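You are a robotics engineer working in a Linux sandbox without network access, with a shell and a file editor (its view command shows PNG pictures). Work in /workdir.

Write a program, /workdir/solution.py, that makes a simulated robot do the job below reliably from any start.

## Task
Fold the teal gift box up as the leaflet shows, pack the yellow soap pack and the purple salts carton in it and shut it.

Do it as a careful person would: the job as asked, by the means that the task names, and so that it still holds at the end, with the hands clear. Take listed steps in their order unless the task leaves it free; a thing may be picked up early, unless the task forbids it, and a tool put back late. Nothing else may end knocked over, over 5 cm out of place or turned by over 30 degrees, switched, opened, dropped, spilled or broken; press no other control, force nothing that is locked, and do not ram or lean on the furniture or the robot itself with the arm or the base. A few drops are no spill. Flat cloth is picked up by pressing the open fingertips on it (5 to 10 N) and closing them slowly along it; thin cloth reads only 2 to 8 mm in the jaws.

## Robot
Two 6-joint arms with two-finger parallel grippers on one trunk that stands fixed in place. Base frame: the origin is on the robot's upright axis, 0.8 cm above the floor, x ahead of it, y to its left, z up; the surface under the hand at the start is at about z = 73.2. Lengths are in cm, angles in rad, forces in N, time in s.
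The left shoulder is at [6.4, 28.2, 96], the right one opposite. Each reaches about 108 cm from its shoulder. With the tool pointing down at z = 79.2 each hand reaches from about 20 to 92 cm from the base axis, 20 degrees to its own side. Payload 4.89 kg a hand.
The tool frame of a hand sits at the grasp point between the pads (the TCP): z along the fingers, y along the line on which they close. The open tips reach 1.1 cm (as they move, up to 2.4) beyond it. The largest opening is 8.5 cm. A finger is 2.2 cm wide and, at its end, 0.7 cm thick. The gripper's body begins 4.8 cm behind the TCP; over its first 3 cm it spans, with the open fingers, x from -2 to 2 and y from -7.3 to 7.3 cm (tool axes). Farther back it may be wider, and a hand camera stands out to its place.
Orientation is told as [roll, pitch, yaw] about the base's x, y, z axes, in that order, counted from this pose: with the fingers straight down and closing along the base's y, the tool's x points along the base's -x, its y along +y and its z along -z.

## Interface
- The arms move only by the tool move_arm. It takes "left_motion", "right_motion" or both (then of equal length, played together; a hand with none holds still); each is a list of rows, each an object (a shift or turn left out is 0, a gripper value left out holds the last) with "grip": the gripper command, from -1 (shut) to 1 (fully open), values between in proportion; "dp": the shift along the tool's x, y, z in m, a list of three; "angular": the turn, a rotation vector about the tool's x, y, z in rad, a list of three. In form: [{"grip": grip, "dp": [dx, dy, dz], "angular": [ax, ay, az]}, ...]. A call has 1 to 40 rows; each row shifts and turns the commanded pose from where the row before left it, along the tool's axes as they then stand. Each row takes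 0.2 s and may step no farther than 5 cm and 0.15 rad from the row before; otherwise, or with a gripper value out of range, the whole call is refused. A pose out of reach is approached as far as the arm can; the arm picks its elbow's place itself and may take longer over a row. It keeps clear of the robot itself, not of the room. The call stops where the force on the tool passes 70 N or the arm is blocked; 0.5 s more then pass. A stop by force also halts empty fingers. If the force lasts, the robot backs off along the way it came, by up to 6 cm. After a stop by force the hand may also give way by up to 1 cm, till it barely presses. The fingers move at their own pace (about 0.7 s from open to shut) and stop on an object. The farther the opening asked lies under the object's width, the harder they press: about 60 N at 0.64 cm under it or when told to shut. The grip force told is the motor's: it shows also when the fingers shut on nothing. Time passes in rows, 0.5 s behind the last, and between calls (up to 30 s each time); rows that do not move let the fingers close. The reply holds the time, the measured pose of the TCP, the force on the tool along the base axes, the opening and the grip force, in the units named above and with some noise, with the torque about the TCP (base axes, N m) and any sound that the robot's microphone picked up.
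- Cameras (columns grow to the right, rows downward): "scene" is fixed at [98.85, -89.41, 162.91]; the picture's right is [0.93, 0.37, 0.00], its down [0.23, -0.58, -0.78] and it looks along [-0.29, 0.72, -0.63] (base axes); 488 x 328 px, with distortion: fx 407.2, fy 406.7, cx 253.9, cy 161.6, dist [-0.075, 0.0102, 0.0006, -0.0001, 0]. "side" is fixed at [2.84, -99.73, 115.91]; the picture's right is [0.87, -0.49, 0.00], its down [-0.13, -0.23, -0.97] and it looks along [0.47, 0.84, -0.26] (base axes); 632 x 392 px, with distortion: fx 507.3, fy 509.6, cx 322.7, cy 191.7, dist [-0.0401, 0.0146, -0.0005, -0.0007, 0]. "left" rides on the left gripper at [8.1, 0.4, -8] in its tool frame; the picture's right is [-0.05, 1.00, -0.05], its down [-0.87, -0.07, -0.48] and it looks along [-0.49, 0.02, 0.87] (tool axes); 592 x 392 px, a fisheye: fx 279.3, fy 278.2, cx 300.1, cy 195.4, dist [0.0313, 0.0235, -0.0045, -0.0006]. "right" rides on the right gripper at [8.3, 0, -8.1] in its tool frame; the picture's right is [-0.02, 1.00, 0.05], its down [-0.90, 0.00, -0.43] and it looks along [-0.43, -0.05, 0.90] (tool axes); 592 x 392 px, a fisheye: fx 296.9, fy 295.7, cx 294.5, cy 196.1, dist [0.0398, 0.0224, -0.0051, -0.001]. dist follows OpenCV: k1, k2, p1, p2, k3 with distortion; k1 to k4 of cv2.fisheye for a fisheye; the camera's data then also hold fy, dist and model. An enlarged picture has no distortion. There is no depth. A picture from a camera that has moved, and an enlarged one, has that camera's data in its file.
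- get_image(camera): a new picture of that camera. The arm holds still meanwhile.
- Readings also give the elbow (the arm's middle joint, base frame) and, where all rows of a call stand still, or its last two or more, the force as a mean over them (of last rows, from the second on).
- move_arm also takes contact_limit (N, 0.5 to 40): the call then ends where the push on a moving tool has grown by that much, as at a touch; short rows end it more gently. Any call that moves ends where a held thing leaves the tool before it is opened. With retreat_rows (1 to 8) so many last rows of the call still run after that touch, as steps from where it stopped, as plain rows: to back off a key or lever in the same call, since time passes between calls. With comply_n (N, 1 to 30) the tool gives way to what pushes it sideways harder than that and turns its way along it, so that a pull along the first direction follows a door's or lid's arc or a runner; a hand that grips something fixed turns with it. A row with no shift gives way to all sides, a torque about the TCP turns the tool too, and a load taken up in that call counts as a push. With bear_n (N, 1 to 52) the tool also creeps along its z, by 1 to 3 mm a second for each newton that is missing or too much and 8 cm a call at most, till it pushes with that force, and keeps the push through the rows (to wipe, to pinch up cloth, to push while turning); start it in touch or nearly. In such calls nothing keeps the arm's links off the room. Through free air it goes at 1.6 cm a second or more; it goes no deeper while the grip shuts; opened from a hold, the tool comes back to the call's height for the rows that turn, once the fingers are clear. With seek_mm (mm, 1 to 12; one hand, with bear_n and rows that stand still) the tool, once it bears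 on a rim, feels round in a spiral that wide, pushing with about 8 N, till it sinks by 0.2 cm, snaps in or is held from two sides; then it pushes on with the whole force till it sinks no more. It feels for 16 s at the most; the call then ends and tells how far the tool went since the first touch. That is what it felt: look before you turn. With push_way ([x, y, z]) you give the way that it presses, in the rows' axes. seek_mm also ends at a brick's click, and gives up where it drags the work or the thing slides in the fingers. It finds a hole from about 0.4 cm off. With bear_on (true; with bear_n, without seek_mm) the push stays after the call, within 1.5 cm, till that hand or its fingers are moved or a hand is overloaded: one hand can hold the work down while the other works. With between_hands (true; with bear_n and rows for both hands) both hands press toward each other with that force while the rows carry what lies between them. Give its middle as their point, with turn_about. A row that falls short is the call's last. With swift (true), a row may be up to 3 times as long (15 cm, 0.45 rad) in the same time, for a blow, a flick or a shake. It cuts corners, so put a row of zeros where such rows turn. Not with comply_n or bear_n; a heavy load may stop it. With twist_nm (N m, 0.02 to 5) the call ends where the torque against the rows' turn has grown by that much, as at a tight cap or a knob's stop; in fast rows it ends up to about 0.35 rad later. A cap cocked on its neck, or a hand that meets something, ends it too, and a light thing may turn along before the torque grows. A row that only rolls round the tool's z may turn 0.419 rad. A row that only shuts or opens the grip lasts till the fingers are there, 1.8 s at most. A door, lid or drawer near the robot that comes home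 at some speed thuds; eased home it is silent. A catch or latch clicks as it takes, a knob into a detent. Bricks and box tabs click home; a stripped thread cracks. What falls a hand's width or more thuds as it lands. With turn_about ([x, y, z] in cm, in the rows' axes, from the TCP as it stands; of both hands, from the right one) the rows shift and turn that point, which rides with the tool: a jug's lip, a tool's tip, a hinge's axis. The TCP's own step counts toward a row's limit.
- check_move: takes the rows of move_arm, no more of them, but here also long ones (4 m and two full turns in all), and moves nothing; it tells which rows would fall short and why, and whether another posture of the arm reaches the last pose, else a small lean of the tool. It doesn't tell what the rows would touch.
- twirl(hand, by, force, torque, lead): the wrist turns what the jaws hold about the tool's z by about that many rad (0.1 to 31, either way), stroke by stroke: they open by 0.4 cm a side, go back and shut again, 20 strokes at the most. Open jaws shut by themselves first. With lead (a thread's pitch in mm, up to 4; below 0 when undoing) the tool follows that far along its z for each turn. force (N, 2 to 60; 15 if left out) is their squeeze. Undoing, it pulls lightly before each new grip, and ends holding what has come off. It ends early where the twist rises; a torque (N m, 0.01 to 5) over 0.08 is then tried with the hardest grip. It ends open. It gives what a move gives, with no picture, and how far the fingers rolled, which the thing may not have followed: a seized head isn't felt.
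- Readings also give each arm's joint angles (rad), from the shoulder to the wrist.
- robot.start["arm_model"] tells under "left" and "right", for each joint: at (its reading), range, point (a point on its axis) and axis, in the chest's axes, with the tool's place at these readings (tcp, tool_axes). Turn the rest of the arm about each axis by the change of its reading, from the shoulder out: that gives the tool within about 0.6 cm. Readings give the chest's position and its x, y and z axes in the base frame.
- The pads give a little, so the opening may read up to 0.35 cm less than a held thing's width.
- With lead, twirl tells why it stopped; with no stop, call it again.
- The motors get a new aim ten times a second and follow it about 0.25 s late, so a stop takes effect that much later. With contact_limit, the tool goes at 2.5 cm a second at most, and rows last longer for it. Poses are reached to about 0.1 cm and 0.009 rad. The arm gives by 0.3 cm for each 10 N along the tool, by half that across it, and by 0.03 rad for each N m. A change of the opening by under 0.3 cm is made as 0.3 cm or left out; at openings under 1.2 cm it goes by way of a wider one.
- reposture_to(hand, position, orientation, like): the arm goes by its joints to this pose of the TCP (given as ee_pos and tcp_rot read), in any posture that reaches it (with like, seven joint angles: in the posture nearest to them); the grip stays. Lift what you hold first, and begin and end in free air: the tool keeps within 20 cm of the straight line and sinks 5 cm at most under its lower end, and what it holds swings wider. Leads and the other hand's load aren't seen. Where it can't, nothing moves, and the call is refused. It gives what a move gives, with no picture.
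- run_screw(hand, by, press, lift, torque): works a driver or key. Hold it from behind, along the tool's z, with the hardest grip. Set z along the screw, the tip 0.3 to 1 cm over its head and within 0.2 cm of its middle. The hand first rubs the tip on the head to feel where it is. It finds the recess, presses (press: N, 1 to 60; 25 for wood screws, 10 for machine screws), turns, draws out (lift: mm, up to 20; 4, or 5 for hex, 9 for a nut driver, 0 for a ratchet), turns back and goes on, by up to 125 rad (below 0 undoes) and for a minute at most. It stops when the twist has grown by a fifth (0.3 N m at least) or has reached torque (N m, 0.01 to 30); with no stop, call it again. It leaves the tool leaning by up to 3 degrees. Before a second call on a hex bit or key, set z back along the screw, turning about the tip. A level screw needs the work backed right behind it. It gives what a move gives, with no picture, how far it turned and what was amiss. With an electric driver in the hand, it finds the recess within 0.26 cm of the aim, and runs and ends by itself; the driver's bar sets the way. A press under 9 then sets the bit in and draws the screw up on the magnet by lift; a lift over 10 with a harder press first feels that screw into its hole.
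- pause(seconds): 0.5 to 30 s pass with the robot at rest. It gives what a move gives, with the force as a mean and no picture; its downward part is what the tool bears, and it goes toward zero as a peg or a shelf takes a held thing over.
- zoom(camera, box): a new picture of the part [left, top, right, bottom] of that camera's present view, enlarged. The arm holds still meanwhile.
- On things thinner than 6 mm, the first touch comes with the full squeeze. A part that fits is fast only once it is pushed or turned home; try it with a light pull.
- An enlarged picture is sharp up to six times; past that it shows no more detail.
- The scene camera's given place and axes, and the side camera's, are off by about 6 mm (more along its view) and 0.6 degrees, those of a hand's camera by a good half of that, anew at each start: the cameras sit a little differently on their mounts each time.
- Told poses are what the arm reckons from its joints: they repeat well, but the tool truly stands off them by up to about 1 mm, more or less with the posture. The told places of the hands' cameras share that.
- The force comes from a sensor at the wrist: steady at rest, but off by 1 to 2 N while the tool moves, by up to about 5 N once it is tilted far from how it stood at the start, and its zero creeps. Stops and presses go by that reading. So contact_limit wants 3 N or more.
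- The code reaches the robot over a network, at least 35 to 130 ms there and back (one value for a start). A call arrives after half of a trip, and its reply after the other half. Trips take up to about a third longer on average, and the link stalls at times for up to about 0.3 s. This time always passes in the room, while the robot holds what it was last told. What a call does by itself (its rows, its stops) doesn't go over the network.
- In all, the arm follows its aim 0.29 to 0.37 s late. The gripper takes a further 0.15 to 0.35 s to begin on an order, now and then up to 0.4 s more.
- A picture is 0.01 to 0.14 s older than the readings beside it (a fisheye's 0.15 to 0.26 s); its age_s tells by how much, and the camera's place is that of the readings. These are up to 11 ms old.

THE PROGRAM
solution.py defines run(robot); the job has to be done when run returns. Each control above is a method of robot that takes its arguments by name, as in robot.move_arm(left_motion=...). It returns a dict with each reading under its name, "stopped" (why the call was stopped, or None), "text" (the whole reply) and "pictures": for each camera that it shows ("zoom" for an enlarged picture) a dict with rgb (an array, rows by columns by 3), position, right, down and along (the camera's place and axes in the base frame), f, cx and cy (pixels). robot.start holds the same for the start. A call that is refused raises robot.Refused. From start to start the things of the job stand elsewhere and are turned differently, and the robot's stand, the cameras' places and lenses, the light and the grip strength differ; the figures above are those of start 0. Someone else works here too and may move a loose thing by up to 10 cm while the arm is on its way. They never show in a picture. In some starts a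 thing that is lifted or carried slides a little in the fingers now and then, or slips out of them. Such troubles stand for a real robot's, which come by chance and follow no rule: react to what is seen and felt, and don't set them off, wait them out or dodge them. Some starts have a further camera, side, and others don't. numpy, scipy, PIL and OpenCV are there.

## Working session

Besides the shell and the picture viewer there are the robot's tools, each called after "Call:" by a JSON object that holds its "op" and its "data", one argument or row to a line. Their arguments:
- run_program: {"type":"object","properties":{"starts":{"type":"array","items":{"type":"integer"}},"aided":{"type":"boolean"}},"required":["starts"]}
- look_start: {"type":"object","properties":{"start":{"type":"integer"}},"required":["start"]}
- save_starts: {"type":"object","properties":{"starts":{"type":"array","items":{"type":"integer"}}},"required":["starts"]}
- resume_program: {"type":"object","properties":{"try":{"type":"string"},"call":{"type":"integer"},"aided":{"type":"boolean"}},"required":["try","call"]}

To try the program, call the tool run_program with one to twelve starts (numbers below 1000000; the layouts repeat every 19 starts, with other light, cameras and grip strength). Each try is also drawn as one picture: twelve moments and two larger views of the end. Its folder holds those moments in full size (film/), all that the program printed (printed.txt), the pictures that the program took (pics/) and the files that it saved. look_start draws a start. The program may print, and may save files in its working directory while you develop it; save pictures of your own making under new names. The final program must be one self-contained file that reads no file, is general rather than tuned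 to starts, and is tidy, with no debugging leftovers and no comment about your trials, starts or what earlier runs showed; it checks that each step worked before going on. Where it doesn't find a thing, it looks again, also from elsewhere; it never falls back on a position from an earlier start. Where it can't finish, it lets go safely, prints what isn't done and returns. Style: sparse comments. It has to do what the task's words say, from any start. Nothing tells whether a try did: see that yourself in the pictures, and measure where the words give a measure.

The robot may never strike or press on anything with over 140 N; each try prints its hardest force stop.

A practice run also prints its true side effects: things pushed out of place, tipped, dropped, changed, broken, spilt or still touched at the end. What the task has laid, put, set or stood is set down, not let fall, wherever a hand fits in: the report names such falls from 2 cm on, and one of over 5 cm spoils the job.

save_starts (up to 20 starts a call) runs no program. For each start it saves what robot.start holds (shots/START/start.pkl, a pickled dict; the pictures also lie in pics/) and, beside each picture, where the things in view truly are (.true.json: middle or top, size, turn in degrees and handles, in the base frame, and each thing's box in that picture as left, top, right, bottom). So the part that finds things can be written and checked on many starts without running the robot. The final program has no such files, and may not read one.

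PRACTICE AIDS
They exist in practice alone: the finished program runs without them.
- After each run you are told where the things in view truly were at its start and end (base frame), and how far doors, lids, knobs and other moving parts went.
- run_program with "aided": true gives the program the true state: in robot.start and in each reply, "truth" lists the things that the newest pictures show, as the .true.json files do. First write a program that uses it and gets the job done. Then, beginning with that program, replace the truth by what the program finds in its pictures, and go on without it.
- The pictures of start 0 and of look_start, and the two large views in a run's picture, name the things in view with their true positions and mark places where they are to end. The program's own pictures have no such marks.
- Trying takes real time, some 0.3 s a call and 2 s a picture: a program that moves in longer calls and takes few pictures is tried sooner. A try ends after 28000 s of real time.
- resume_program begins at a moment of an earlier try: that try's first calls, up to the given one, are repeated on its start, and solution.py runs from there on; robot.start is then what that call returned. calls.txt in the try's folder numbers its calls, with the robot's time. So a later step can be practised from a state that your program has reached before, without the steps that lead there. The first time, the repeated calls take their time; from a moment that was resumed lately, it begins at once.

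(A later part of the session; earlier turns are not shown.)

```bash
cd /workdir && cut -c1-170 runs/057*/log.txt | grep -E "AT|!!"
```

```text
AT (19, 0) [57.48, 18.91, 95.57] [-0.08, 0.187, 0.0, 1.977, 2.117, 0.965, -1.648] [13.89, 41.9, 137.8]
AT (19, 2) [57.49, 20.88, 95.63] [-0.12, 0.175, 0.0, 1.979, 2.082, 0.967, -1.695] [13.39, 42.19, 137.79]
AT (19, 4) [57.42, 22.93, 95.56] [-0.161, 0.166, 0.0, 1.984, 2.049, 0.97, -1.744] [12.99, 42.41, 137.91]
AT (19, 5) [57.38, 23.9, 95.59] [-0.18, 0.161, 0.0, 1.986, 2.032, 0.974, -1.768] [12.83, 42.52, 137.99]
AT (19, 6) [57.35, 24.91, 95.63] [-0.201, 0.157, 0.0, 1.986, 2.014, 0.976, -1.792] [12.6, 42.6, 138.01]
284 dev t=576 box=58.1,-8.7,1 soap=58.2,-11.4,75.4,1 salts=57.9,-6.1,75.4,1 w=3.0/0 !! the left forearm leant on something, up to 74 N | hardest press of base, trunk or a
AT (19, 7) [57.14, 24.92, 95.46] [-0.199, 0.157, 0.0, 1.986, 2.005, 0.979, -1.801] [12.71, 42.6, 138.0]
285 dev t=578 box=58.1,-8.6,1 w=3.0/0 !! the left forearm leant on something, up to 75 N | hardest press of base, trunk or arm so far: 74 N | stopped in row 3 (left hand)
AT (19, 8) [56.82, 24.06, 95.31] [-0.183, 0.159, 0.0, 1.99, 2.009, 0.979, -1.792] [12.7, 42.48, 138.0]
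286 dev t=580 w=3.0/0 !! hardest press of base, trunk or arm so far: 74 N
AT (19, 2) [57.48, 20.96, 95.56] [-0.124, 0.175, 0.0, 1.984, 2.084, 0.962, -1.702] [13.39, 42.21, 137.89]
287 dev t=583 w=3.0/0 !! hardest press of base, trunk or arm so far: 74 N
AT (12, 2) [57.48, 20.92, 88.6] [-0.124, 0.29, 0.0, 2.061, 2.276, 0.962, -1.702] [18.09, 42.79, 136.69]
288 dev t=584 w=3.0/0 !! hardest press of base, trunk or arm so far: 74 N
AT (12, 4) [57.45, 22.94, 88.6] [-0.164, 0.279, 0.0, 2.066, 2.244, 0.965, -1.751] [17.7, 43.21, 136.8]
289 dev t=585 w=3.0/0 !! hardest press of base, trunk or arm so far: 74 N
AT (12, 5) [57.41, 23.97, 88.61] [-0.185, 0.274, 0.0, 2.068, 2.227, 0.967, -1.775] [17.5, 43.41, 136.89]
290 dev t=586 w=3.0/0 !! hardest press of base, trunk or arm so far: 74 N
AT (12, 6) [57.38, 25.0, 88.62] [-0.204, 0.271, 0.0, 2.068, 2.208, 0.969, -1.801] [17.31, 43.59, 137.0]
291 dev t=588 salts=57.9,-6.0,75.4,1 w=3.0/0 !! the left forearm leant on something, up to 82 N | hardest press of base, trunk or arm so far: 81 N | stopped in row 2 (lef
AT (12, 7) [57.03, 24.08, 88.42] [-0.185, 0.274, 0.0, 2.072, 2.215, 0.972, -1.789] [17.42, 43.4, 136.89]
292 dev t=590 w=3.0/0 !! hardest press of base, trunk or arm so far: 81 N
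AT (12, 4) [57.47, 22.93, 88.57] [-0.162, 0.283, 0.0, 2.061, 2.236, 0.967, -1.751] [17.8, 43.18, 136.8]
293 dev t=592 w=3.0/0 !! hardest press of base, trunk or arm so far: 81 N
AT (6, 4) [57.45, 22.86, 82.53] [-0.161, 0.405, 0.0, 2.105, 2.403, 0.967, -1.751] [22.58, 43.99, 135.11]
294 dev t=593 w=3.0/0 !! hardest press of base, trunk or arm so far: 81 N
AT (6, 5) [57.44, 23.85, 82.56] [-0.182, 0.4, 0.0, 2.107, 2.386, 0.969, -1.775] [22.42, 44.31, 135.08]
295 dev t=594 w=3.0/0 !! the left forearm leant on something, up to 6 N | hardest press of base, trunk or arm so far: 81 N
AT (6, 6) [57.4, 24.85, 82.56] [-0.201, 0.396, 0.0, 2.108, 2.37, 0.97, -1.799] [22.2, 44.62, 135.21]
296 dev t=596 w=3.0/0 !! the left forearm leant on something, up to 75 N | hardest press of base, trunk or arm so far: 81 N | stopped in row 2 (left hand): the arm was bl
AT (6, 7) [57.07, 23.8, 82.4] [-0.18, 0.4, 0.0, 2.11, 2.377, 0.972, -1.784] [22.39, 44.3, 135.2]
```

```bash
cd /workdir && wc -l src/*.py && cat mk.sh && cat src/a_core.py
```

```text
   212 src/a_core.py
    92 src/b_box.py
    98 src/b_item.py
   177 src/b_see.py
   289 src/c_fold.py
   116 src/d_pack.py
    56 src/e_plan.py
   344 src/f_job.py
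   248 src/old_c_fold_handover.py
    13 src/t1.py
     1 src/t2.py
    14 src/t_res.py
    30 src/t_sq.py
    24 src/t_survey.py
    12 src/t_tuck.py
    62 src/th.py
    67 src/x_truth.py
  1855 total
#!/bin/bash
# mk.sh [final | devfile]
cd /workdir/src; P="a_core.py b_box.py b_see.py b_item.py e_plan.py c_fold.py d_pack.py f_job.py"
if [ "$1" = final ]; then cat $P > ../solution.py; else cat $P x_truth.py ${1:+$1.py} > ../solution.py; fi
"""Fold the teal gift box as the leaflet shows, pack the soap and the salts in it and shut it.

Lengths are in cm and angles in degrees. The box frame has its origin on the table under the middle
of the box's floor, u across the box (away from the robot), v toward the lid and z up.
"""
import itertools
import re

import cv2
import numpy as np
from scipy import ndimage
from scipy.optimize import least_squares, minimize
from scipy.spatial.transform import Rotation

HANDS = ('left', 'right')
OTHER = {'left': 'right', 'right': 'left'}
OUTWARD = {'left': 1, 'right': -1}
DOWN = np.diag([-1.0, 1.0, -1.0])
UP = np.array([0.0, 0.0, 1.0])
MAX_OPENING = 8.5
PAD_HALF = 1.1
ARM_BASE = (6, 42)
CARD = 0.3


class Failed(Exception):
    pass


def vec(*values):
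    return np.array(values, float)


def sin(a):
    return np.sin(np.radians(a))


def cos(a):
    return np.cos(np.radians(a))


def heading(a):
    return vec(cos(a), sin(a), 0)


def bearing(v):
    return np.degrees(np.arctan2(v[1], v[0]))


def wrap(a, period=360):
    return (a + period / 2) % period - period / 2


def turn(axis, a):
    return cv2.Rodrigues(np.radians(a) * np.asarray(axis, float))[0]


def tool(camera, lean=0, toward=None):
    """Fingers down with the camera on the side `camera`, then the wrist leant over toward `toward`."""
    toward = camera if toward is None else toward
    return turn(heading(toward + 90), lean) @ turn(UP, camera - 180) @ DOWN


def tip_reach(opening):
    """How far the fingertips stand beyond the TCP; they swing on links."""
    return np.sqrt(5.75 ** 2 - (opening / 2 - 0.57) ** 2) - 3.28


TIP = tip_reach(0)
# A hand as balls in its tool frame: x, y, z and radius.
HAND_BALLS = np.array([(0, 0, 0.5, 2), (0, 2, -3, 2.7), (0, -2, -3, 2.7), (0, 4, -7, 3), (0, -4, -7, 3), (-4, 0, -10, 2.5),
                       (8.5, 0, -10, 3), (0, 0, -13, 4.5), (0, 0, -20, 4.5), (0, 0, -30, 7)])


class Arms:
    """Turns paths of absolute poses into rows, and keeps track of the commanded poses."""

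    def __init__(self, robot):
        self.robot = robot
        self.reply = robot.start
        self.aim = {h: self.pose(h) for h in HANDS}
        self.trouble, self.clicked = '', False

    def note(self, reply):
        self.reply = reply
        self.clicked |= 'click' in reply['text']

    def pose(self, hand):
        rot = Rotation.from_euler('xyz', self.reply[hand + '_tcp_rot']).as_matrix()
        return np.array(self.reply[hand + '_ee_pos'], float), rot @ DOWN

    def force(self, hand):
        return np.array(self.reply.get(hand + '_mean force', self.reply[hand + '_force']), float)

    def opening(self, hand):
        return self.reply[hand + '_grip_width']

    def grip_force(self, hand):
        return self.reply[hand + '_grip_force']

    def loaded(self, hand):
        """Whether the jaws hold a pack. A light grip takes several readings to tell."""
        forces = [self.grip_force(hand)]
        while 0.4 < forces[0] < 1.8 and len(forces) < 5:
            self.wait(0.5)
            forces.append(self.grip_force(hand))
        return self.opening(hand) > 4 and np.mean(forces) > 1

    def wait(self, seconds):
        self.note(self.robot.pause(seconds=seconds))

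    def settle(self):
        """Lets the free hands come to rest, and corrects the small drift of the tracked poses."""
        self.wait(0.5)
        for hand, (p0, r0) in self.aim.items():
            p1, r1 = self.pose(hand)
            self.aim[hand] = (p0 + p1) / 2, self.halfway(hand, r0, r1)

    @staticmethod
    def split(hand, rot):
        """A rotation as the tool's lean and its yaw, the yaw counted within the wrist's range."""
        axis = np.cross(-UP, rot[:, 2])
        size = np.linalg.norm(axis)
        lean = axis / max(size, 1e-9) * np.degrees(np.arctan2(size, -rot[2, 2]))
        middle = -26 if hand == 'left' else 26
        return lean, middle + wrap(bearing(turn(lean, 1).T @ -rot[:, 0]) - middle)

    def blend(self, hand, r0, r1, parts):
        (lean0, yaw0), (lean1, yaw1) = self.split(hand, r0), self.split(hand, r1)
        return [turn(lean0 + (lean1 - lean0) * f, 1) @ turn(UP, yaw0 + (yaw1 - yaw0) * f) @ DOWN for f in parts]

    def halfway(self, hand, r0, r1):
        return self.blend(hand, r0, r1, [0.5])[0]

    def within_roll(self, hand, p, rot):
        """The pose, turned back about the tool's z by as much as it is beyond the end of the last joint."""
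        arm = (p - 24 * rot[:, 2])[:2] - vec(1, OUTWARD[hand]) * ARM_BASE
        roll = self.split(hand, rot)[1] - bearing(arm) - OUTWARD[hand] * np.degrees(np.arcsin(min(1, 13.4 / np.linalg.norm(arm))))
        return p, rot @ turn(UP, roll - np.clip(roll, -174, 174))

    def sample(self, hand, path, step, swing):
        poses = []
        p0, r0 = self.aim[hand]
        for p1, r1, *own_step in path:
            p1, r1 = self.within_roll(hand, p1, r1)
            angle = np.degrees(Rotation.from_matrix(r0.T @ r1).magnitude())
            n = int(np.ceil(max(1, np.linalg.norm(p1 - p0) / (own_step or [step])[0], angle / swing) - 0.01))
            while True:
                parts = np.linspace(0, 1, n + 1)
                rots = self.blend(hand, r0, r1, parts)
                if min(np.trace(a.T @ b) for a, b in zip(rots, rots[1:])) >= 1 + 2 * cos(swing + 0.05):
                    break
                n += 1
            poses += [(p0 + (p1 - p0) * f, r) for f, r in zip(parts[1:], rots[1:])]
            p0, r0 = p1, r1
        return poses

    def gap(self, tracks):
        """The least distance between the hands while they follow these tracks."""
        count, balls = max(map(len, tracks.values())), []
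        for hand in HANDS:
            track = tracks.get(hand, [self.aim[hand]])
            balls.append(np.array([p + HAND_BALLS[:, :3] @ rot.T for p, rot in track + track[-1:] * (count - len(track))]))
        radii = HAND_BALLS[:, 3]
        return (np.linalg.norm(balls[0][:, :, None] - balls[1][:, None], axis=-1) - radii - radii[:, None]).min()

    def play(self, paths, openings=None, step=4.0, swift=False, loaded=False, **options):
        """Runs one path a hand, with one opening or one a row. Returns False where the robot stopped short.

        Card that slides through the jaws is taken for a lost load, so without a load such a stop is passed over.
        """
        tracks = {h: self.sample(h, path, step, 17 if swift else 8.4) for h, path in paths.items()}
        count = max(map(len, tracks.values()))
        tracks = {h: track + track[-1:] * (count - len(track)) for h, track in tracks.items()}
        openings = {h: np.atleast_1d(opening) for h, opening in (openings or {}).items() if opening is not None}
        motions = {}
        for hand, track in tracks.items():
            rows = [{'dp': np.round(r0.T @ (p1 - p0) / 100, 7).tolist(),
                     'angular': np.round(Rotation.from_matrix(r0.T @ r1).as_rotvec(), 7).tolist()}
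                    for (p0, r0), (p1, r1) in zip([self.aim[hand]] + track, track[:40])]
            for row, opening in zip(rows, openings.get(hand, ())):
                row['grip'] = float(np.clip(2 * opening / MAX_OPENING - 1, -1, 1))
            motions[hand + '_motion'] = rows
        self.note(self.robot.move_arm(**motions, **options, **({'swift': True} if swift else {})))
        self.trouble = self.reply['stopped'] or ('out of reach' if 'out of reach' in self.reply['text'] else '')
        if self.trouble:
            rest = {hand: [aim] for hand, aim in self.aim.items()}
            self.aim.update({hand: self.pose(hand) for hand in (HANDS if self.reply['stopped'] else tracks)})
            slip = re.search(r'row (\d+).*left the tool', self.trouble)
            if loaded or not slip:
                return False
            done = int(slip.group(1)) - 1
        else:
            rest, done = {}, min(count, 40)
            self.aim.update({hand: track[done - 1] for hand, track in tracks.items()})
        rest.update({hand: track[done:] for hand, track in tracks.items()})
        openings = {hand: opening[min(done, len(opening) - 1):] for hand, opening in openings.items()}
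        return done == count or self.play(rest, openings, max(step, 3), swift, loaded, **options)

    def move(self, hand, path, opening=None, **options):
        return self.play({hand: path}, {hand: opening}, **options)

    def shifted(self, hand, by):
        return self.aim[hand][0] + by, self.aim[hand][1]

    def shift(self, hand, by, **options):
        return self.move(hand, [self.shifted(hand, by)], **options)

    def set_opening(self, hand, opening):
        return self.move(hand, [self.aim[hand]], opening)
```

```bash
cd /workdir && cat src/e_plan.py src/f_job.py
```

```text
FINGER_ROOM = along_outline(np.array([(-15, -20), (-9, -31), (9, -31), (15, -20), (15, 20), (8, 32), (-8, 32), (-15, 20)]), 1.5)
HAND_ROOM = along_outline(np.array([(-25, -17), (-8, -38), (8, -38), (25, -17), (25, 21), (8, 44), (-8, 44), (-25, 21)]), 1.5)
BLANK = along_outline(cv2.convexHull(np.vstack([p[3] for p in PANELS.values()]).astype(np.float32))[:, 0] - vec(0, MIDDLE_V), 1.5)
ROBOT_FRONT = 21
WRIST_REACH = 90


class Table:
    """Chooses where on the table the box is folded, how it gets there and where the packs wait meanwhile."""

    def __init__(self, bare):
        unblocked = bare | ((np.cumsum(bare, 0) == 0) & (GRID[..., 0] > ROBOT_FRONT))
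        self.support, self.room = (CELL * (depth_in(mask) - depth_in(~mask)) for mask in (bare, unblocked))

    @staticmethod
    def lack(chart, points, wanted):
        return max(0.0, wanted - lookup(chart, cells(points)).min())

    def work_place(self, yaw):
        def cost(middle):
            stretch = np.linalg.norm(middle + vec(22, 0, 0) - heading(yaw + 90) * (MIDDLE_V + ARM_BASE[1]) - vec(ARM_BASE[0], 0, 0))
            return (3 * self.lack(self.support, spread(FINGER_ROOM, middle, yaw), 2)
                    + self.lack(self.room, spread(HAND_ROOM, middle, yaw), 3) + 10 * max(0, stretch - WRIST_REACH)
                    + 0.1 * abs(middle[0] - 58) + 0.03 * (middle[1] + 2 * cos(yaw)) ** 2)
        return min((vec(x, y, 0) for x in range(48, 70) for y in range(-10, 11)), key=cost)

    def route(self, box, goal, yaw):
        """Slides to a place with room to turn, turns there and slides on."""
        def by_way_of(via):
            stops = np.array([[*box.middle[:2], box.yaw], [*via, box.yaw], [*via, yaw], [*goal[:2], yaw]])
            legs = [np.linspace(a, b, int(np.linalg.norm((b - a) / (1.5, 1.5, 4))) + 2)[1:] for a, b in zip(stops, stops[1:])]
            return [(vec(x, y, 0), a) for x, y, a in np.vstack(legs)]

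        def cost(route):
            outlines = [spread(BLANK, *pose) for pose in route]
            return sum(0.5 + self.lack(self.room, points, 3) ** 2 + 0.1 * self.lack(self.support, points, 0) for points in outlines)
        return min((by_way_of(goal[:2] + (x, y)) for x in range(-10, 15, 2) for y in range(-12, 13, 3)), key=cost)

    @staticmethod
    def swept(route):
        """How far each place of the map is from where the blank and the fingers will be."""
        shapes = [spread(BLANK, *pose) for pose in route] + [spread(FINGER_ROOM, *route[-1])]
        shapes.append(spread(SQUARE * (17, 3) - (0, MIDDLE_V), *route[0]))
        return CELL * depth_in(filled(GRID.shape, [cells(shape) for shape in shapes]) == 0)

    def waiting_place(self, pack, other, swept):
        def distance(point):
            return np.linalg.norm((GRID - point)[..., :2], axis=-1)

        room = np.minimum(self.room, distance(other.top) - 6)
        lack = np.maximum.reduce([7 - swept, 7 - self.support, 9.5 - room, 36 - GRID[..., 0], distance(0) - 85]).clip(0)
        cost = 20 * lack + distance(pack.top)
        return GRID[min(zip(*np.unravel_index(np.argsort(cost, None)[:1500:5], cost.shape)),
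                        key=lambda cell: cost[cell] + 20 * self.lack(room, np.linspace(pack.top, GRID[cell], 20), 7))]


ATTEMPTS = 5
FRONT_STATES = ((0, 0, 0), (5, 10, 15), (50, 20, 35), (50, 60, 60), (70, 80, 70))


class Job:
    def __init__(self, robot):
        self.arms = Arms(robot)
        self.eyes = Eyes(self.arms)
        self.box = Box((0, 0, 73.5), 0)
        self.hands = Folder(self.arms, self.box)
        self.packer = self.table = None
        self.packs, self.views, self.loose = {}, [], []

    def persist(self, what, act, check):
        """Repeats a step till its check passes."""
        for attempt in range(ATTEMPTS):
            try:
                act(attempt)
            except Failed as trouble:
                print('%s: %s' % (what, trouble))
                self.let_go()
            if check():
                return
        raise Failed('could not ' + what)

    def let_go(self):
        """Sets down a pack that is still held, opens the jaws and raises both hands."""
        arms = self.arms
        for hand in HANDS:
            if arms.loaded(hand):
                arms.shift(hand, UP * (self.box.origin[2] + TIP - arms.aim[hand][0][2]), step=0.5, contact_limit=4)
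            if arms.opening(hand) > 0.15:
                arms.set_opening(hand, arms.opening(hand) + 1.2)
        for hand in HANDS:
            p, rot = self.hands.raised(hand, 12)
            if not arms.move(hand, [(p, rot)], step=1.5):
                arms.move(hand, [(p, tool(bearing(rot[:, 0])))], step=1.5)

    def look_from(self, x, y, apart, height, rot):
        poses = {hand: (vec(x, y + apart * side, self.box.origin[2] + height), rot(side)) for hand, side in OUTWARD.items()}
        self.hands.travel(poses, dict.fromkeys(HANDS, MAX_OPENING), height=14)
        return self.eyes.take(*HANDS)

    def look_widely(self, x=52, apart=32):
        return self.look_from(x, 0, apart, 25, lambda side: tool(180, 10, 0))

    def find_blank(self, views):
        for x in (None, 46, 62):
            views = views if x is None else self.look_widely(x, 22) + self.eyes.take('scene')
            search_box(self.box, views)
            if fit_box(self.box, views) > 0.35:
                return
        raise Failed('the gift box was not found')

    def survey(self):
        """Finds the blank, the table and the packs, and learns how the hand cameras sit."""
        box, mounts = self.box, [self.eyes.mounts[hand] for hand in HANDS]
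        views = self.eyes.first
        for _ in range(ATTEMPTS):
            self.find_blank(views)
            x, y = np.clip(box.middle[0] - 6, 44, 62), box.middle[1]
            views = views + self.look_widely(x) + self.look_from(x + 4, y, 16, 20, lambda side: tool(180 - 85 * side))
            self.feel_table()
            views += self.look_from(x, y, 18, 22, lambda side: tool(180 + 30 * side, 10, 30 * side))
            close = views[:2] + views[3:]
            if fit_box(box, close, mounts=mounts) > 0.85 and fit_box(box, close[-2:]) > 0.85:
                break
            views = views[-2:] + self.eyes.take('scene')
        else:
            raise Failed('the pictures of the blank do not agree')
        box.yaw = wrap(box.yaw - 90) + 90
        box.mirror = 1 if box.yaw < 90 else -1
        self.hands = Folder(self.arms, box)
        self.packer = Packer(self.hands, self.eyes)
        self.packs = find_packs(views, box.origin[2] + PACK_HEIGHT)
        for name in SIZES.keys() - self.packs.keys():
            self.seek_pack(name)
        self.table = Table(bare_table(box, self.packs.values(), views))

    def feel_table(self):
        hand = 'left' if self.box.origin[1] > self.box.middle[1] else 'right'
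        p, rot = self.box.origin + UP * (TIP + 2.5), self.arms.aim[hand][1]
        self.hands.travel({hand: (p, rot)})
        self.hands.stroke(hand, [(p, rot)], step=2)
        if self.arms.shift(hand, -UP * 5, step=0.4, contact_limit=5):
            raise Failed('the table was not felt')
        self.arms.wait(0.5)
        self.arms.aim[hand] = self.arms.pose(hand)
        self.box.origin[2] = self.arms.aim[hand][0][2] - TIP - CARD + 0.04

    def seek_pack(self, name):
        for x, apart in ((52, 32), (62, 42), (44, 44), (62, 18)):
            found = find_packs(self.look_widely(x, apart) + self.eyes.take('scene'), self.box.origin[2] + PACK_HEIGHT)
            if name in found:
                self.packs[name] = found[name]
                return
        raise Failed('the %s was not found' % name)

    def measure(self, views):
        box = self.box
        ears = [crease for crease in self.loose if crease[0] == 'ear']
        walls = [crease for crease in self.loose if crease not in ears]
        fit_box(box, views)
        for crease in walls:
            search_folds(box, views, [crease], range(0, 111, 10))
        fit_box(box, views, walls)
        for ear in ears:
            if box.angles['side', ear[1]] > 60:
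                search_ear(box, views, ear)
        return fit_box(box, views, walls)

    def inspect(self):
        """Looks at the box from above and brings its place and its creases up to date."""
        for attempt in range(3):
            if abs(wrap(self.box.yaw, 180)) < 20:
                self.hands.travel({hand: self.hands.viewing_pose(hand, 18 + 3 * attempt) for hand in HANDS}, height=12)
                self.views = self.eyes.take(*HANDS)
            else:
                x, y = self.box.origin[:2]
                self.views = self.look_from(min(x, 68), y, 15, 22, lambda side: tool(180, 10, 0))
            if self.measure(self.views) > 0.6:
                return
            search_box(self.box, self.look_widely(apart=20))
        raise Failed('the box does not look as it should')

    def approach(self, goals, openings=None):
        """Brings the hands over their places and makes sure that the box is still there."""
        self.hands.travel(goals, openings)
        view, = self.eyes.take(next(iter(goals)))
        card = np.vstack([0.7 * face + 0.3 * face.mean(0) for face in self.box.faces(view.eye)])
        outside = lookup(view.outside, view.project(card))
        if (outside > 8).sum() > 0.1 * (outside != 0).sum():
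            raise Failed('the box is not where it was')

    @staticmethod
    def hand_for(pack):
        return 'left' if pack.top[1] > 0 else 'right'

    def make_room(self, route):
        """Sets the packs aside where they lie in the way of the blank or the fingers."""
        swept = self.table.swept(route)
        for name, other in ((SOAP, SALTS), (SALTS, SOAP)):
            def clear():
                return lookup(swept, cells(along_outline(self.packs[name].outline()))).min() > 1

            def act(attempt):
                pack = self.packs[name]
                self.stand_by(OTHER[self.hand_for(pack)], pack.top)
                self.packer.set_aside(self.hand_for(pack), pack, self.table.waiting_place(pack, self.packs[other], swept))

            def check():
                self.seek_pack(name)
                return clear()

            if not clear():
                self.persist('set the %s aside' % name, act, check)

    def stand_by(self, hand, work):
        """Keeps an idle hand well to its own side of the work."""
        p, rot = self.arms.aim[hand]
        if (p[1] - work[1]) * OUTWARD[hand] < 27:
            self.hands.travel({hand: (vec(50, work[1] + 30 * OUTWARD[hand], self.box.origin[2] + 20), tool(180))}, height=12)

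    def fold_panel(self, crease, worker, hold_at, wanted, slack, to, dwell=7, offset=0.0):
        """Lifts a flat panel by its edge and bends it over so far that it springs back to the wanted angle."""
        hands, angles, (_, hinge, out, outline) = self.hands, self.box.angles, PANELS[crease]
        length = np.max((outline - hinge[:2]) @ heading(out)[:2])
        self.loose.append(crease)

        def act(attempt):
            nonlocal to
            now, holder = angles[crease], OTHER[worker]
            if now > 0.6 * wanted:
                to = min(to + 1.6 * (wanted - now), 186)
            held = hands.hold_pose(holder, *hold_at)
            self.approach({worker: hands.edge_pose(hinge, out, length), holder: held})
            hands.hold(holder, held)
            if now < 14:
                hands.lift_edge(worker, hinge, out, length, 12 + attempt)
            hands.bend(worker, hinge + vec(0, offset, 0), out, length, now, to, dwell)
            angles[crease] = wanted

        def check():
            self.inspect()
            return angles[crease] > wanted - slack

        self.persist('fold a %s up' % (crease if crease == 'flap' else crease[0]), act, check)

    def fold_side(self, su, worker, hold_u):
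        self.loose += [('ear', su, 1), ('ear', su, -1)]
        self.fold_panel(('side', su), worker, (hold_u, 0), 93, 6, 167)

    def bring_round(self, hand, goal, yaw):
        """Turns the blank across the robot, so that each hand has one end of it."""
        box = self.box

        def act(attempt):
            camera = 90 if (box.axes[0, 1] < 0) else 270
            route = self.table.route(box, goal, box.yaw + wrap(yaw - box.yaw))
            self.stand_by(OTHER[hand], min([box.origin, goal], key=lambda p: p[1] * OUTWARD[hand]))
            self.approach({hand: self.hands.side_grip(camera)}, {hand: 4})
            self.hands.drag(hand, camera, route)

        def there():
            return np.linalg.norm((box.middle - goal)[:2]) < 1.5 and abs(wrap(box.yaw - yaw)) < 6

        def check():
            self.inspect()
            return there()

        if not there():
            self.persist('turn the blank', act, check)

    def fold_sides(self):
        yaw = 90 - 90 * self.box.mirror
        goal = self.table.work_place(yaw)
        self.make_room(self.table.route(self.box, goal, yaw))
        worker = 'right' if self.box.yaw > yaw else 'left'
        self.fold_side(-1, worker, 4)
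        self.bring_round(worker, goal, yaw)
        self.fold_side(1, self.hands.back, -2.6)

    def fold_ears(self):
        hands, angles = self.hands, self.box.angles
        to = {('ear', su, sv): 150 for sv in (1, -1) for su in (-1, 1)}

        def act(attempt):
            for sv in (1, -1):
                worker, holder = (hands.back, hands.front)[::sv]
                ears = [ear for ear in to if ear[2] == sv and (attempt == 0 or angles[ear] < 84)]
                for ear in ears:
                    if ear == ears[0]:
                        held = hands.hold_pose(holder, 0, -sv * 3)
                        self.approach({worker: hands.ear_start(*ear[1:]), holder: held})
                        hands.hold(holder, held)
                    else:
                        hands.travel({worker: hands.ear_start(*ear[1:])})
                    if angles[ear] > 55:
                        to[ear] = min(to[ear] + 1.5 * (89 - angles[ear]), 168)
                    hands.bend_ear(worker, *ear[1:], to[ear])
                    angles[ear] = 88

        def check():
            self.inspect()
            return min(angles[ear] for ear in to) >= 82

        self.persist('fold the ears in', act, check)

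    def fold_front(self):
        hands, angles = self.hands, self.box.angles
        hinge, length = vec(0, -LID_START, 0), TOP_STRIP + INNER
        self.loose = [crease for crease in self.loose if crease[0] != 'ear' or crease[2] > 0]
        self.arms.clicked = False

        def act(attempt):
            held = hands.hold_pose(hands.back, 0, 3.5)
            self.approach({hands.front: hands.edge_pose(hinge, 270, length), hands.back: held})
            hands.hold(hands.back, held)
            if angles['front'] < 25:
                hands.lift_edge(hands.front, hinge, 270, length, 12 + attempt)
                hands.raise_front(hands.front)
            hands.roll_in(hands.front)
            hands.seat_tabs(0.6 - 0.25 * (attempt % 2))

        def check():
            angles.update(front=90, strip=90, inner=90)
            self.inspect()
            search_folds(self.box, self.views, ['front', 'strip', 'inner'], FRONT_STATES)
            return angles['front'] > 80 and self.arms.clicked

        self.persist('lock the front wall', act, check)

    def fold_lid_edges(self):
        back = self.hands.back
        self.fold_panel(('wing', 1), back, (-4, LID_START + 8), 95, 6, 168, offset=2.5)
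        self.fold_panel(('wing', -1), back, (2.6, LID_START + 8), 95, 6, 168, offset=2.5)
        self.fold_panel('flap', back, (0, LID_START + 3), 50, 12, 97, dwell=0.5)

    def packed(self, name):
        """Looks into the box for the pack, and over the table if it isn't there."""
        self.inspect()
        pack = find_packs(self.views, self.box.origin[2] + CARD + PACK_HEIGHT).get(name)
        if pack and np.abs(self.box.to_box(pack.outline())[:, :2]).max() < HALF_V:
            self.packs[name] = pack
            return True
        self.seek_pack(name)
        return False

    def pack(self):
        def free_hand(name):
            hand = self.hand_for(self.packs[name])
            self.hands.travel({OTHER[hand]: self.hands.rest_pose(OTHER[hand])})
            return hand

        def at_front():
            return self.packed(SOAP) and self.box.to_box(self.packs[SOAP].outline())[:, 1].max() < 1.1

        self.persist('pack the soap', lambda _: self.packer.pack_first(free_hand(SOAP), self.packs[SOAP]), lambda: self.packed(SOAP))
        self.persist('make room for the salts', lambda _: self.packer.push_forward(self.packs[SOAP]), at_front)
        self.persist('pack the salts', lambda _: self.packer.pack_second(free_hand(SALTS), self.packs[SALTS], self.packs[SOAP]),
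                     lambda: self.packed(SALTS))

    def shut(self):
        hands, angles = self.hands, self.box.angles

        def act(attempt):
            held = hands.at(vec(0, -HALF_V, WALL + CARD), tool(270, 24), SOLE)
            if attempt:
                hands.travel({hand: hands.rest_pose(hand) for hand in HANDS}, height=23)
            self.approach({hands.back: hands.rest_pose(hands.back), hands.front: held})
            hands.hold(hands.front, held, 25 if attempt else 12)
            creased = angles['lid'] > 25
            if angles['back'] < 15:
                hands.lift_lid(hands.back)
            (hands.swing_creased_lid if creased else hands.swing_lid)(hands.back)
            hands.tuck(10 + 5 * attempt)

        def check():
            for _ in range(3):
                poses = {hand: hands.at(vec(-11, -14 if hand == hands.front else 14, 22), tool(180, 25)) for hand in HANDS}
                hands.travel(poses, height=22)
                self.arms.wait(6)
                if search_lid(self.box, self.eyes.take(*HANDS)) > 0.6:
                    return 78 < angles['back'] < 98 and angles['back'] + angles['lid'] > 175
            raise Failed('the box does not look as it should')

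        self.persist('shut the lid', act, check)


def run(robot):
    job = Job(robot)
    steps = [('find the things', job.survey), ('fold the sides up', job.fold_sides), ('fold the ears in', job.fold_ears),
             ('lock the front wall', job.fold_front), ('fold the wings and the flap', job.fold_lid_edges),
             ('pack the soap and the salts', job.pack), ('shut the lid', job.shut)]
    for done, (_, step) in enumerate(steps):
        try:
            step()
        except (Failed, robot.Refused) as trouble:
            job.let_go()
            print('Stopped: %s. Not done: %s.' % (trouble, '; '.join(name for name, _ in steps[done:])))
            return
    print('The box is folded, packed and shut.')
```

```bash
cd /workdir && cat src/d_pack.py
```

```text
class Packer:
    """Takes the packs up and sets them down, on the table or side by side in the box."""

    def __init__(self, folder, eyes):
        self.hands, self.arms, self.box, self.eyes = folder, folder.arms, folder.box, eyes
        self.grips = {}

    @staticmethod
    def grip_pose(top, camera, pack, depth=PACK_HEIGHT - 0.35):
        """Jaws across a pack whose top is at `top`, their tips `depth` under it."""
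        return top + UP * (tip_reach(pack.size[1]) - depth), tool(camera)

    def squeeze(self, hand, pack):
        """Closes a hair farther each time, by way of a wider opening, till the pack is held just firmly enough."""
        arms, opening = self.arms, self.grips.get(pack.name, pack.size[1] + 0.2)
        while opening > pack.size[1] - 0.6:
            arms.set_opening(hand, opening + 0.35)
            arms.set_opening(hand, opening)
            missing = GRIP_FORCES[pack.name] - arms.grip_force(hand)
            if missing < 0:
                if arms.opening(hand) > pack.size[1] + 0.5:
                    break
                self.grips[pack.name] = opening + 0.06
                return
            opening -= 0.01 + missing / 120
        raise Failed('the %s is not squarely in the jaws' % pack.name)

    def overhang(self, hand, pack):
        """How far the middle of the held pack stands off the jaws' middle."""
        p, rot = self.arms.pose(hand)
        top = p - self.grip_pose(0, 0, pack)[0]
        view, = self.eyes.take(hand)
        readings = (read_label(view, top + rot[:, 0] * off, bearing(rot[:, 0])) for off in range(-2, 3))
        contrast, seen = max(readings, key=lambda reading: reading[0])
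        return rot[:, 0] * ((seen.top - top) @ rot[:, 0]) if contrast > 0.05 else rot[:, 0] * 9

    def pick(self, hand, pack):
        """Looks at the pack from close above and grips it. Returns it as seen there."""
        for _ in range(3):
            aim = self.grip_pose(pack.top, 180 + wrap(pack.yaw, 180), pack)
            self.hands.travel({hand: aim}, {hand: MAX_OPENING}, height=9)
            seen = find_packs(self.eyes.take(hand), pack.top[2]).get(pack.name)
            if seen is None:
                break
            moved, turned = np.linalg.norm(seen.top - pack.top), wrap(seen.yaw - pack.yaw, 180)
            if moved < 2.5 and abs(turned) < 15:
                p, rot = self.grip_pose(seen.top, 180 + wrap(pack.yaw, 180) + turned, seen)
                self.hands.stroke(hand, [self.hands.above((p, rot), 8), (p + UP * 2.5, rot)], seen.size[1] + 2.2, step=2)
                if not self.arms.move(hand, [(p, rot)], step=0.5, contact_limit=8):
                    raise Failed('the fingers met something beside the %s' % pack.name)
                self.squeeze(hand, seen)
                if np.linalg.norm(self.overhang(hand, seen)) > 1.3:
                    raise Failed('the %s was not gripped by its middle' % pack.name)
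                return seen
            pack = seen
        raise Failed('the %s is not where it was' % pack.name)

    def carry(self, hand, path):
        self.hands.stroke(hand, path, step=2.5, loaded=True)
        if not self.arms.loaded(hand):
            raise Failed('a pack slipped out of the %s hand' % hand)

    def set_down(self, hand, pack, pose):
        p, rot = pose
        self.carry(hand, [(p + UP * 1.0, rot, 1.2)])
        self.arms.move(hand, [(p - UP * 0.15, rot)], step=0.35, contact_limit=6)
        self.arms.set_opening(hand, pack.size[1] + 0.7)

    def set_aside(self, hand, pack, place):
        pack = self.pick(hand, pack)
        pack.top[:2], pack.yaw = place[:2], 0
        p, rot = self.grip_pose(pack.top, 180, pack)
        self.carry(hand, [self.arms.shifted(hand, UP * 1.2) + (0.6,), (p + UP * 1.2, rot)])
        self.set_down(hand, pack, (p, rot))
        self.hands.stroke(hand, [self.hands.raised(hand, 10)], MAX_OPENING, step=2)

    def in_box(self, pack, v, foot, *depth):
        return self.grip_pose(self.box.to_base(vec(0, v, foot + PACK_HEIGHT)), bearing(-self.box.axes[:, 0]), pack, *depth)

    def lift_in(self, hand, pack, v, foot):
        p, rot = self.in_box(pack, v, foot)
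        self.carry(hand, [self.hands.raised(hand, 7.2) + (1.5,)])
        self.carry(hand, [self.hands.above((p, rot), 7.2)])
        overhang = self.overhang(hand, pack)
        self.set_down(hand, pack, (p - overhang * (np.linalg.norm(overhang) < 3), rot))

    def push_forward(self, pack):
        """Slides a pack on the box's floor to the front wall, to make room behind it."""
        def pusher(v, z):
            return hands.at(vec(np.clip(u, -2, 2), v, z), tool(270), vec(PAD_HALF, 0, tip_reach(4)))

        hands, u = self.hands, self.box.to_box(pack.top)[0]
        behind, end = min(self.box.to_box(pack.outline())[:, 1].max() + 0.7, 4.5), PACK_FRONT + pack.size[1]
        held = hands.hold_pose(hands.back, 0, LID_START + 5)
        hands.travel({hands.front: pusher(behind, 1.2), hands.back: held}, {hands.front: 4, hands.back: 0})
        hands.hold(hands.back, held, 10)
        hands.stroke(hands.front, [pusher(behind, 3.2) + (2,), pusher(behind, 1.2), pusher(end, 1.2) + (0.6,), pusher(end, 1.2),
                                   pusher(end + 0.5, 1.2), pusher(end + 0.5, 8) + (3,)])

    def pack_first(self, hand, pack):
        self.lift_in(hand, self.pick(hand, pack), -0.2, CARD)
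        self.hands.stroke(hand, [self.hands.raised(hand, 8)], step=2)

    def pack_second(self, hand, pack, first):
        """There is no room for a finger between the packs, so this one is taken anew by its very top."""
        pack, stacked = self.pick(hand, pack), CARD + PACK_HEIGHT
        self.lift_in(hand, pack, -1.2, stacked)
        self.hands.stroke(hand, [self.in_box(pack, -1.2, stacked, 0.55)])
        self.squeeze(hand, pack)
        v = self.box.to_box(first.outline())[:, 1].max() + 0.3 + pack.size[1] / 2
        self.carry(hand, [self.in_box(pack, -1.2, stacked + 0.4, 0.55), self.in_box(pack, v, stacked + 0.4, 0.55) + (1,)])
        self.hands.stroke(hand, [self.in_box(pack, v, CARD + 0.6, 0.55)], step=0.4)
        self.arms.set_opening(hand, pack.size[1] + 0.4)
        self.hands.stroke(hand, [self.hands.raised(hand, 8)], step=2)
```

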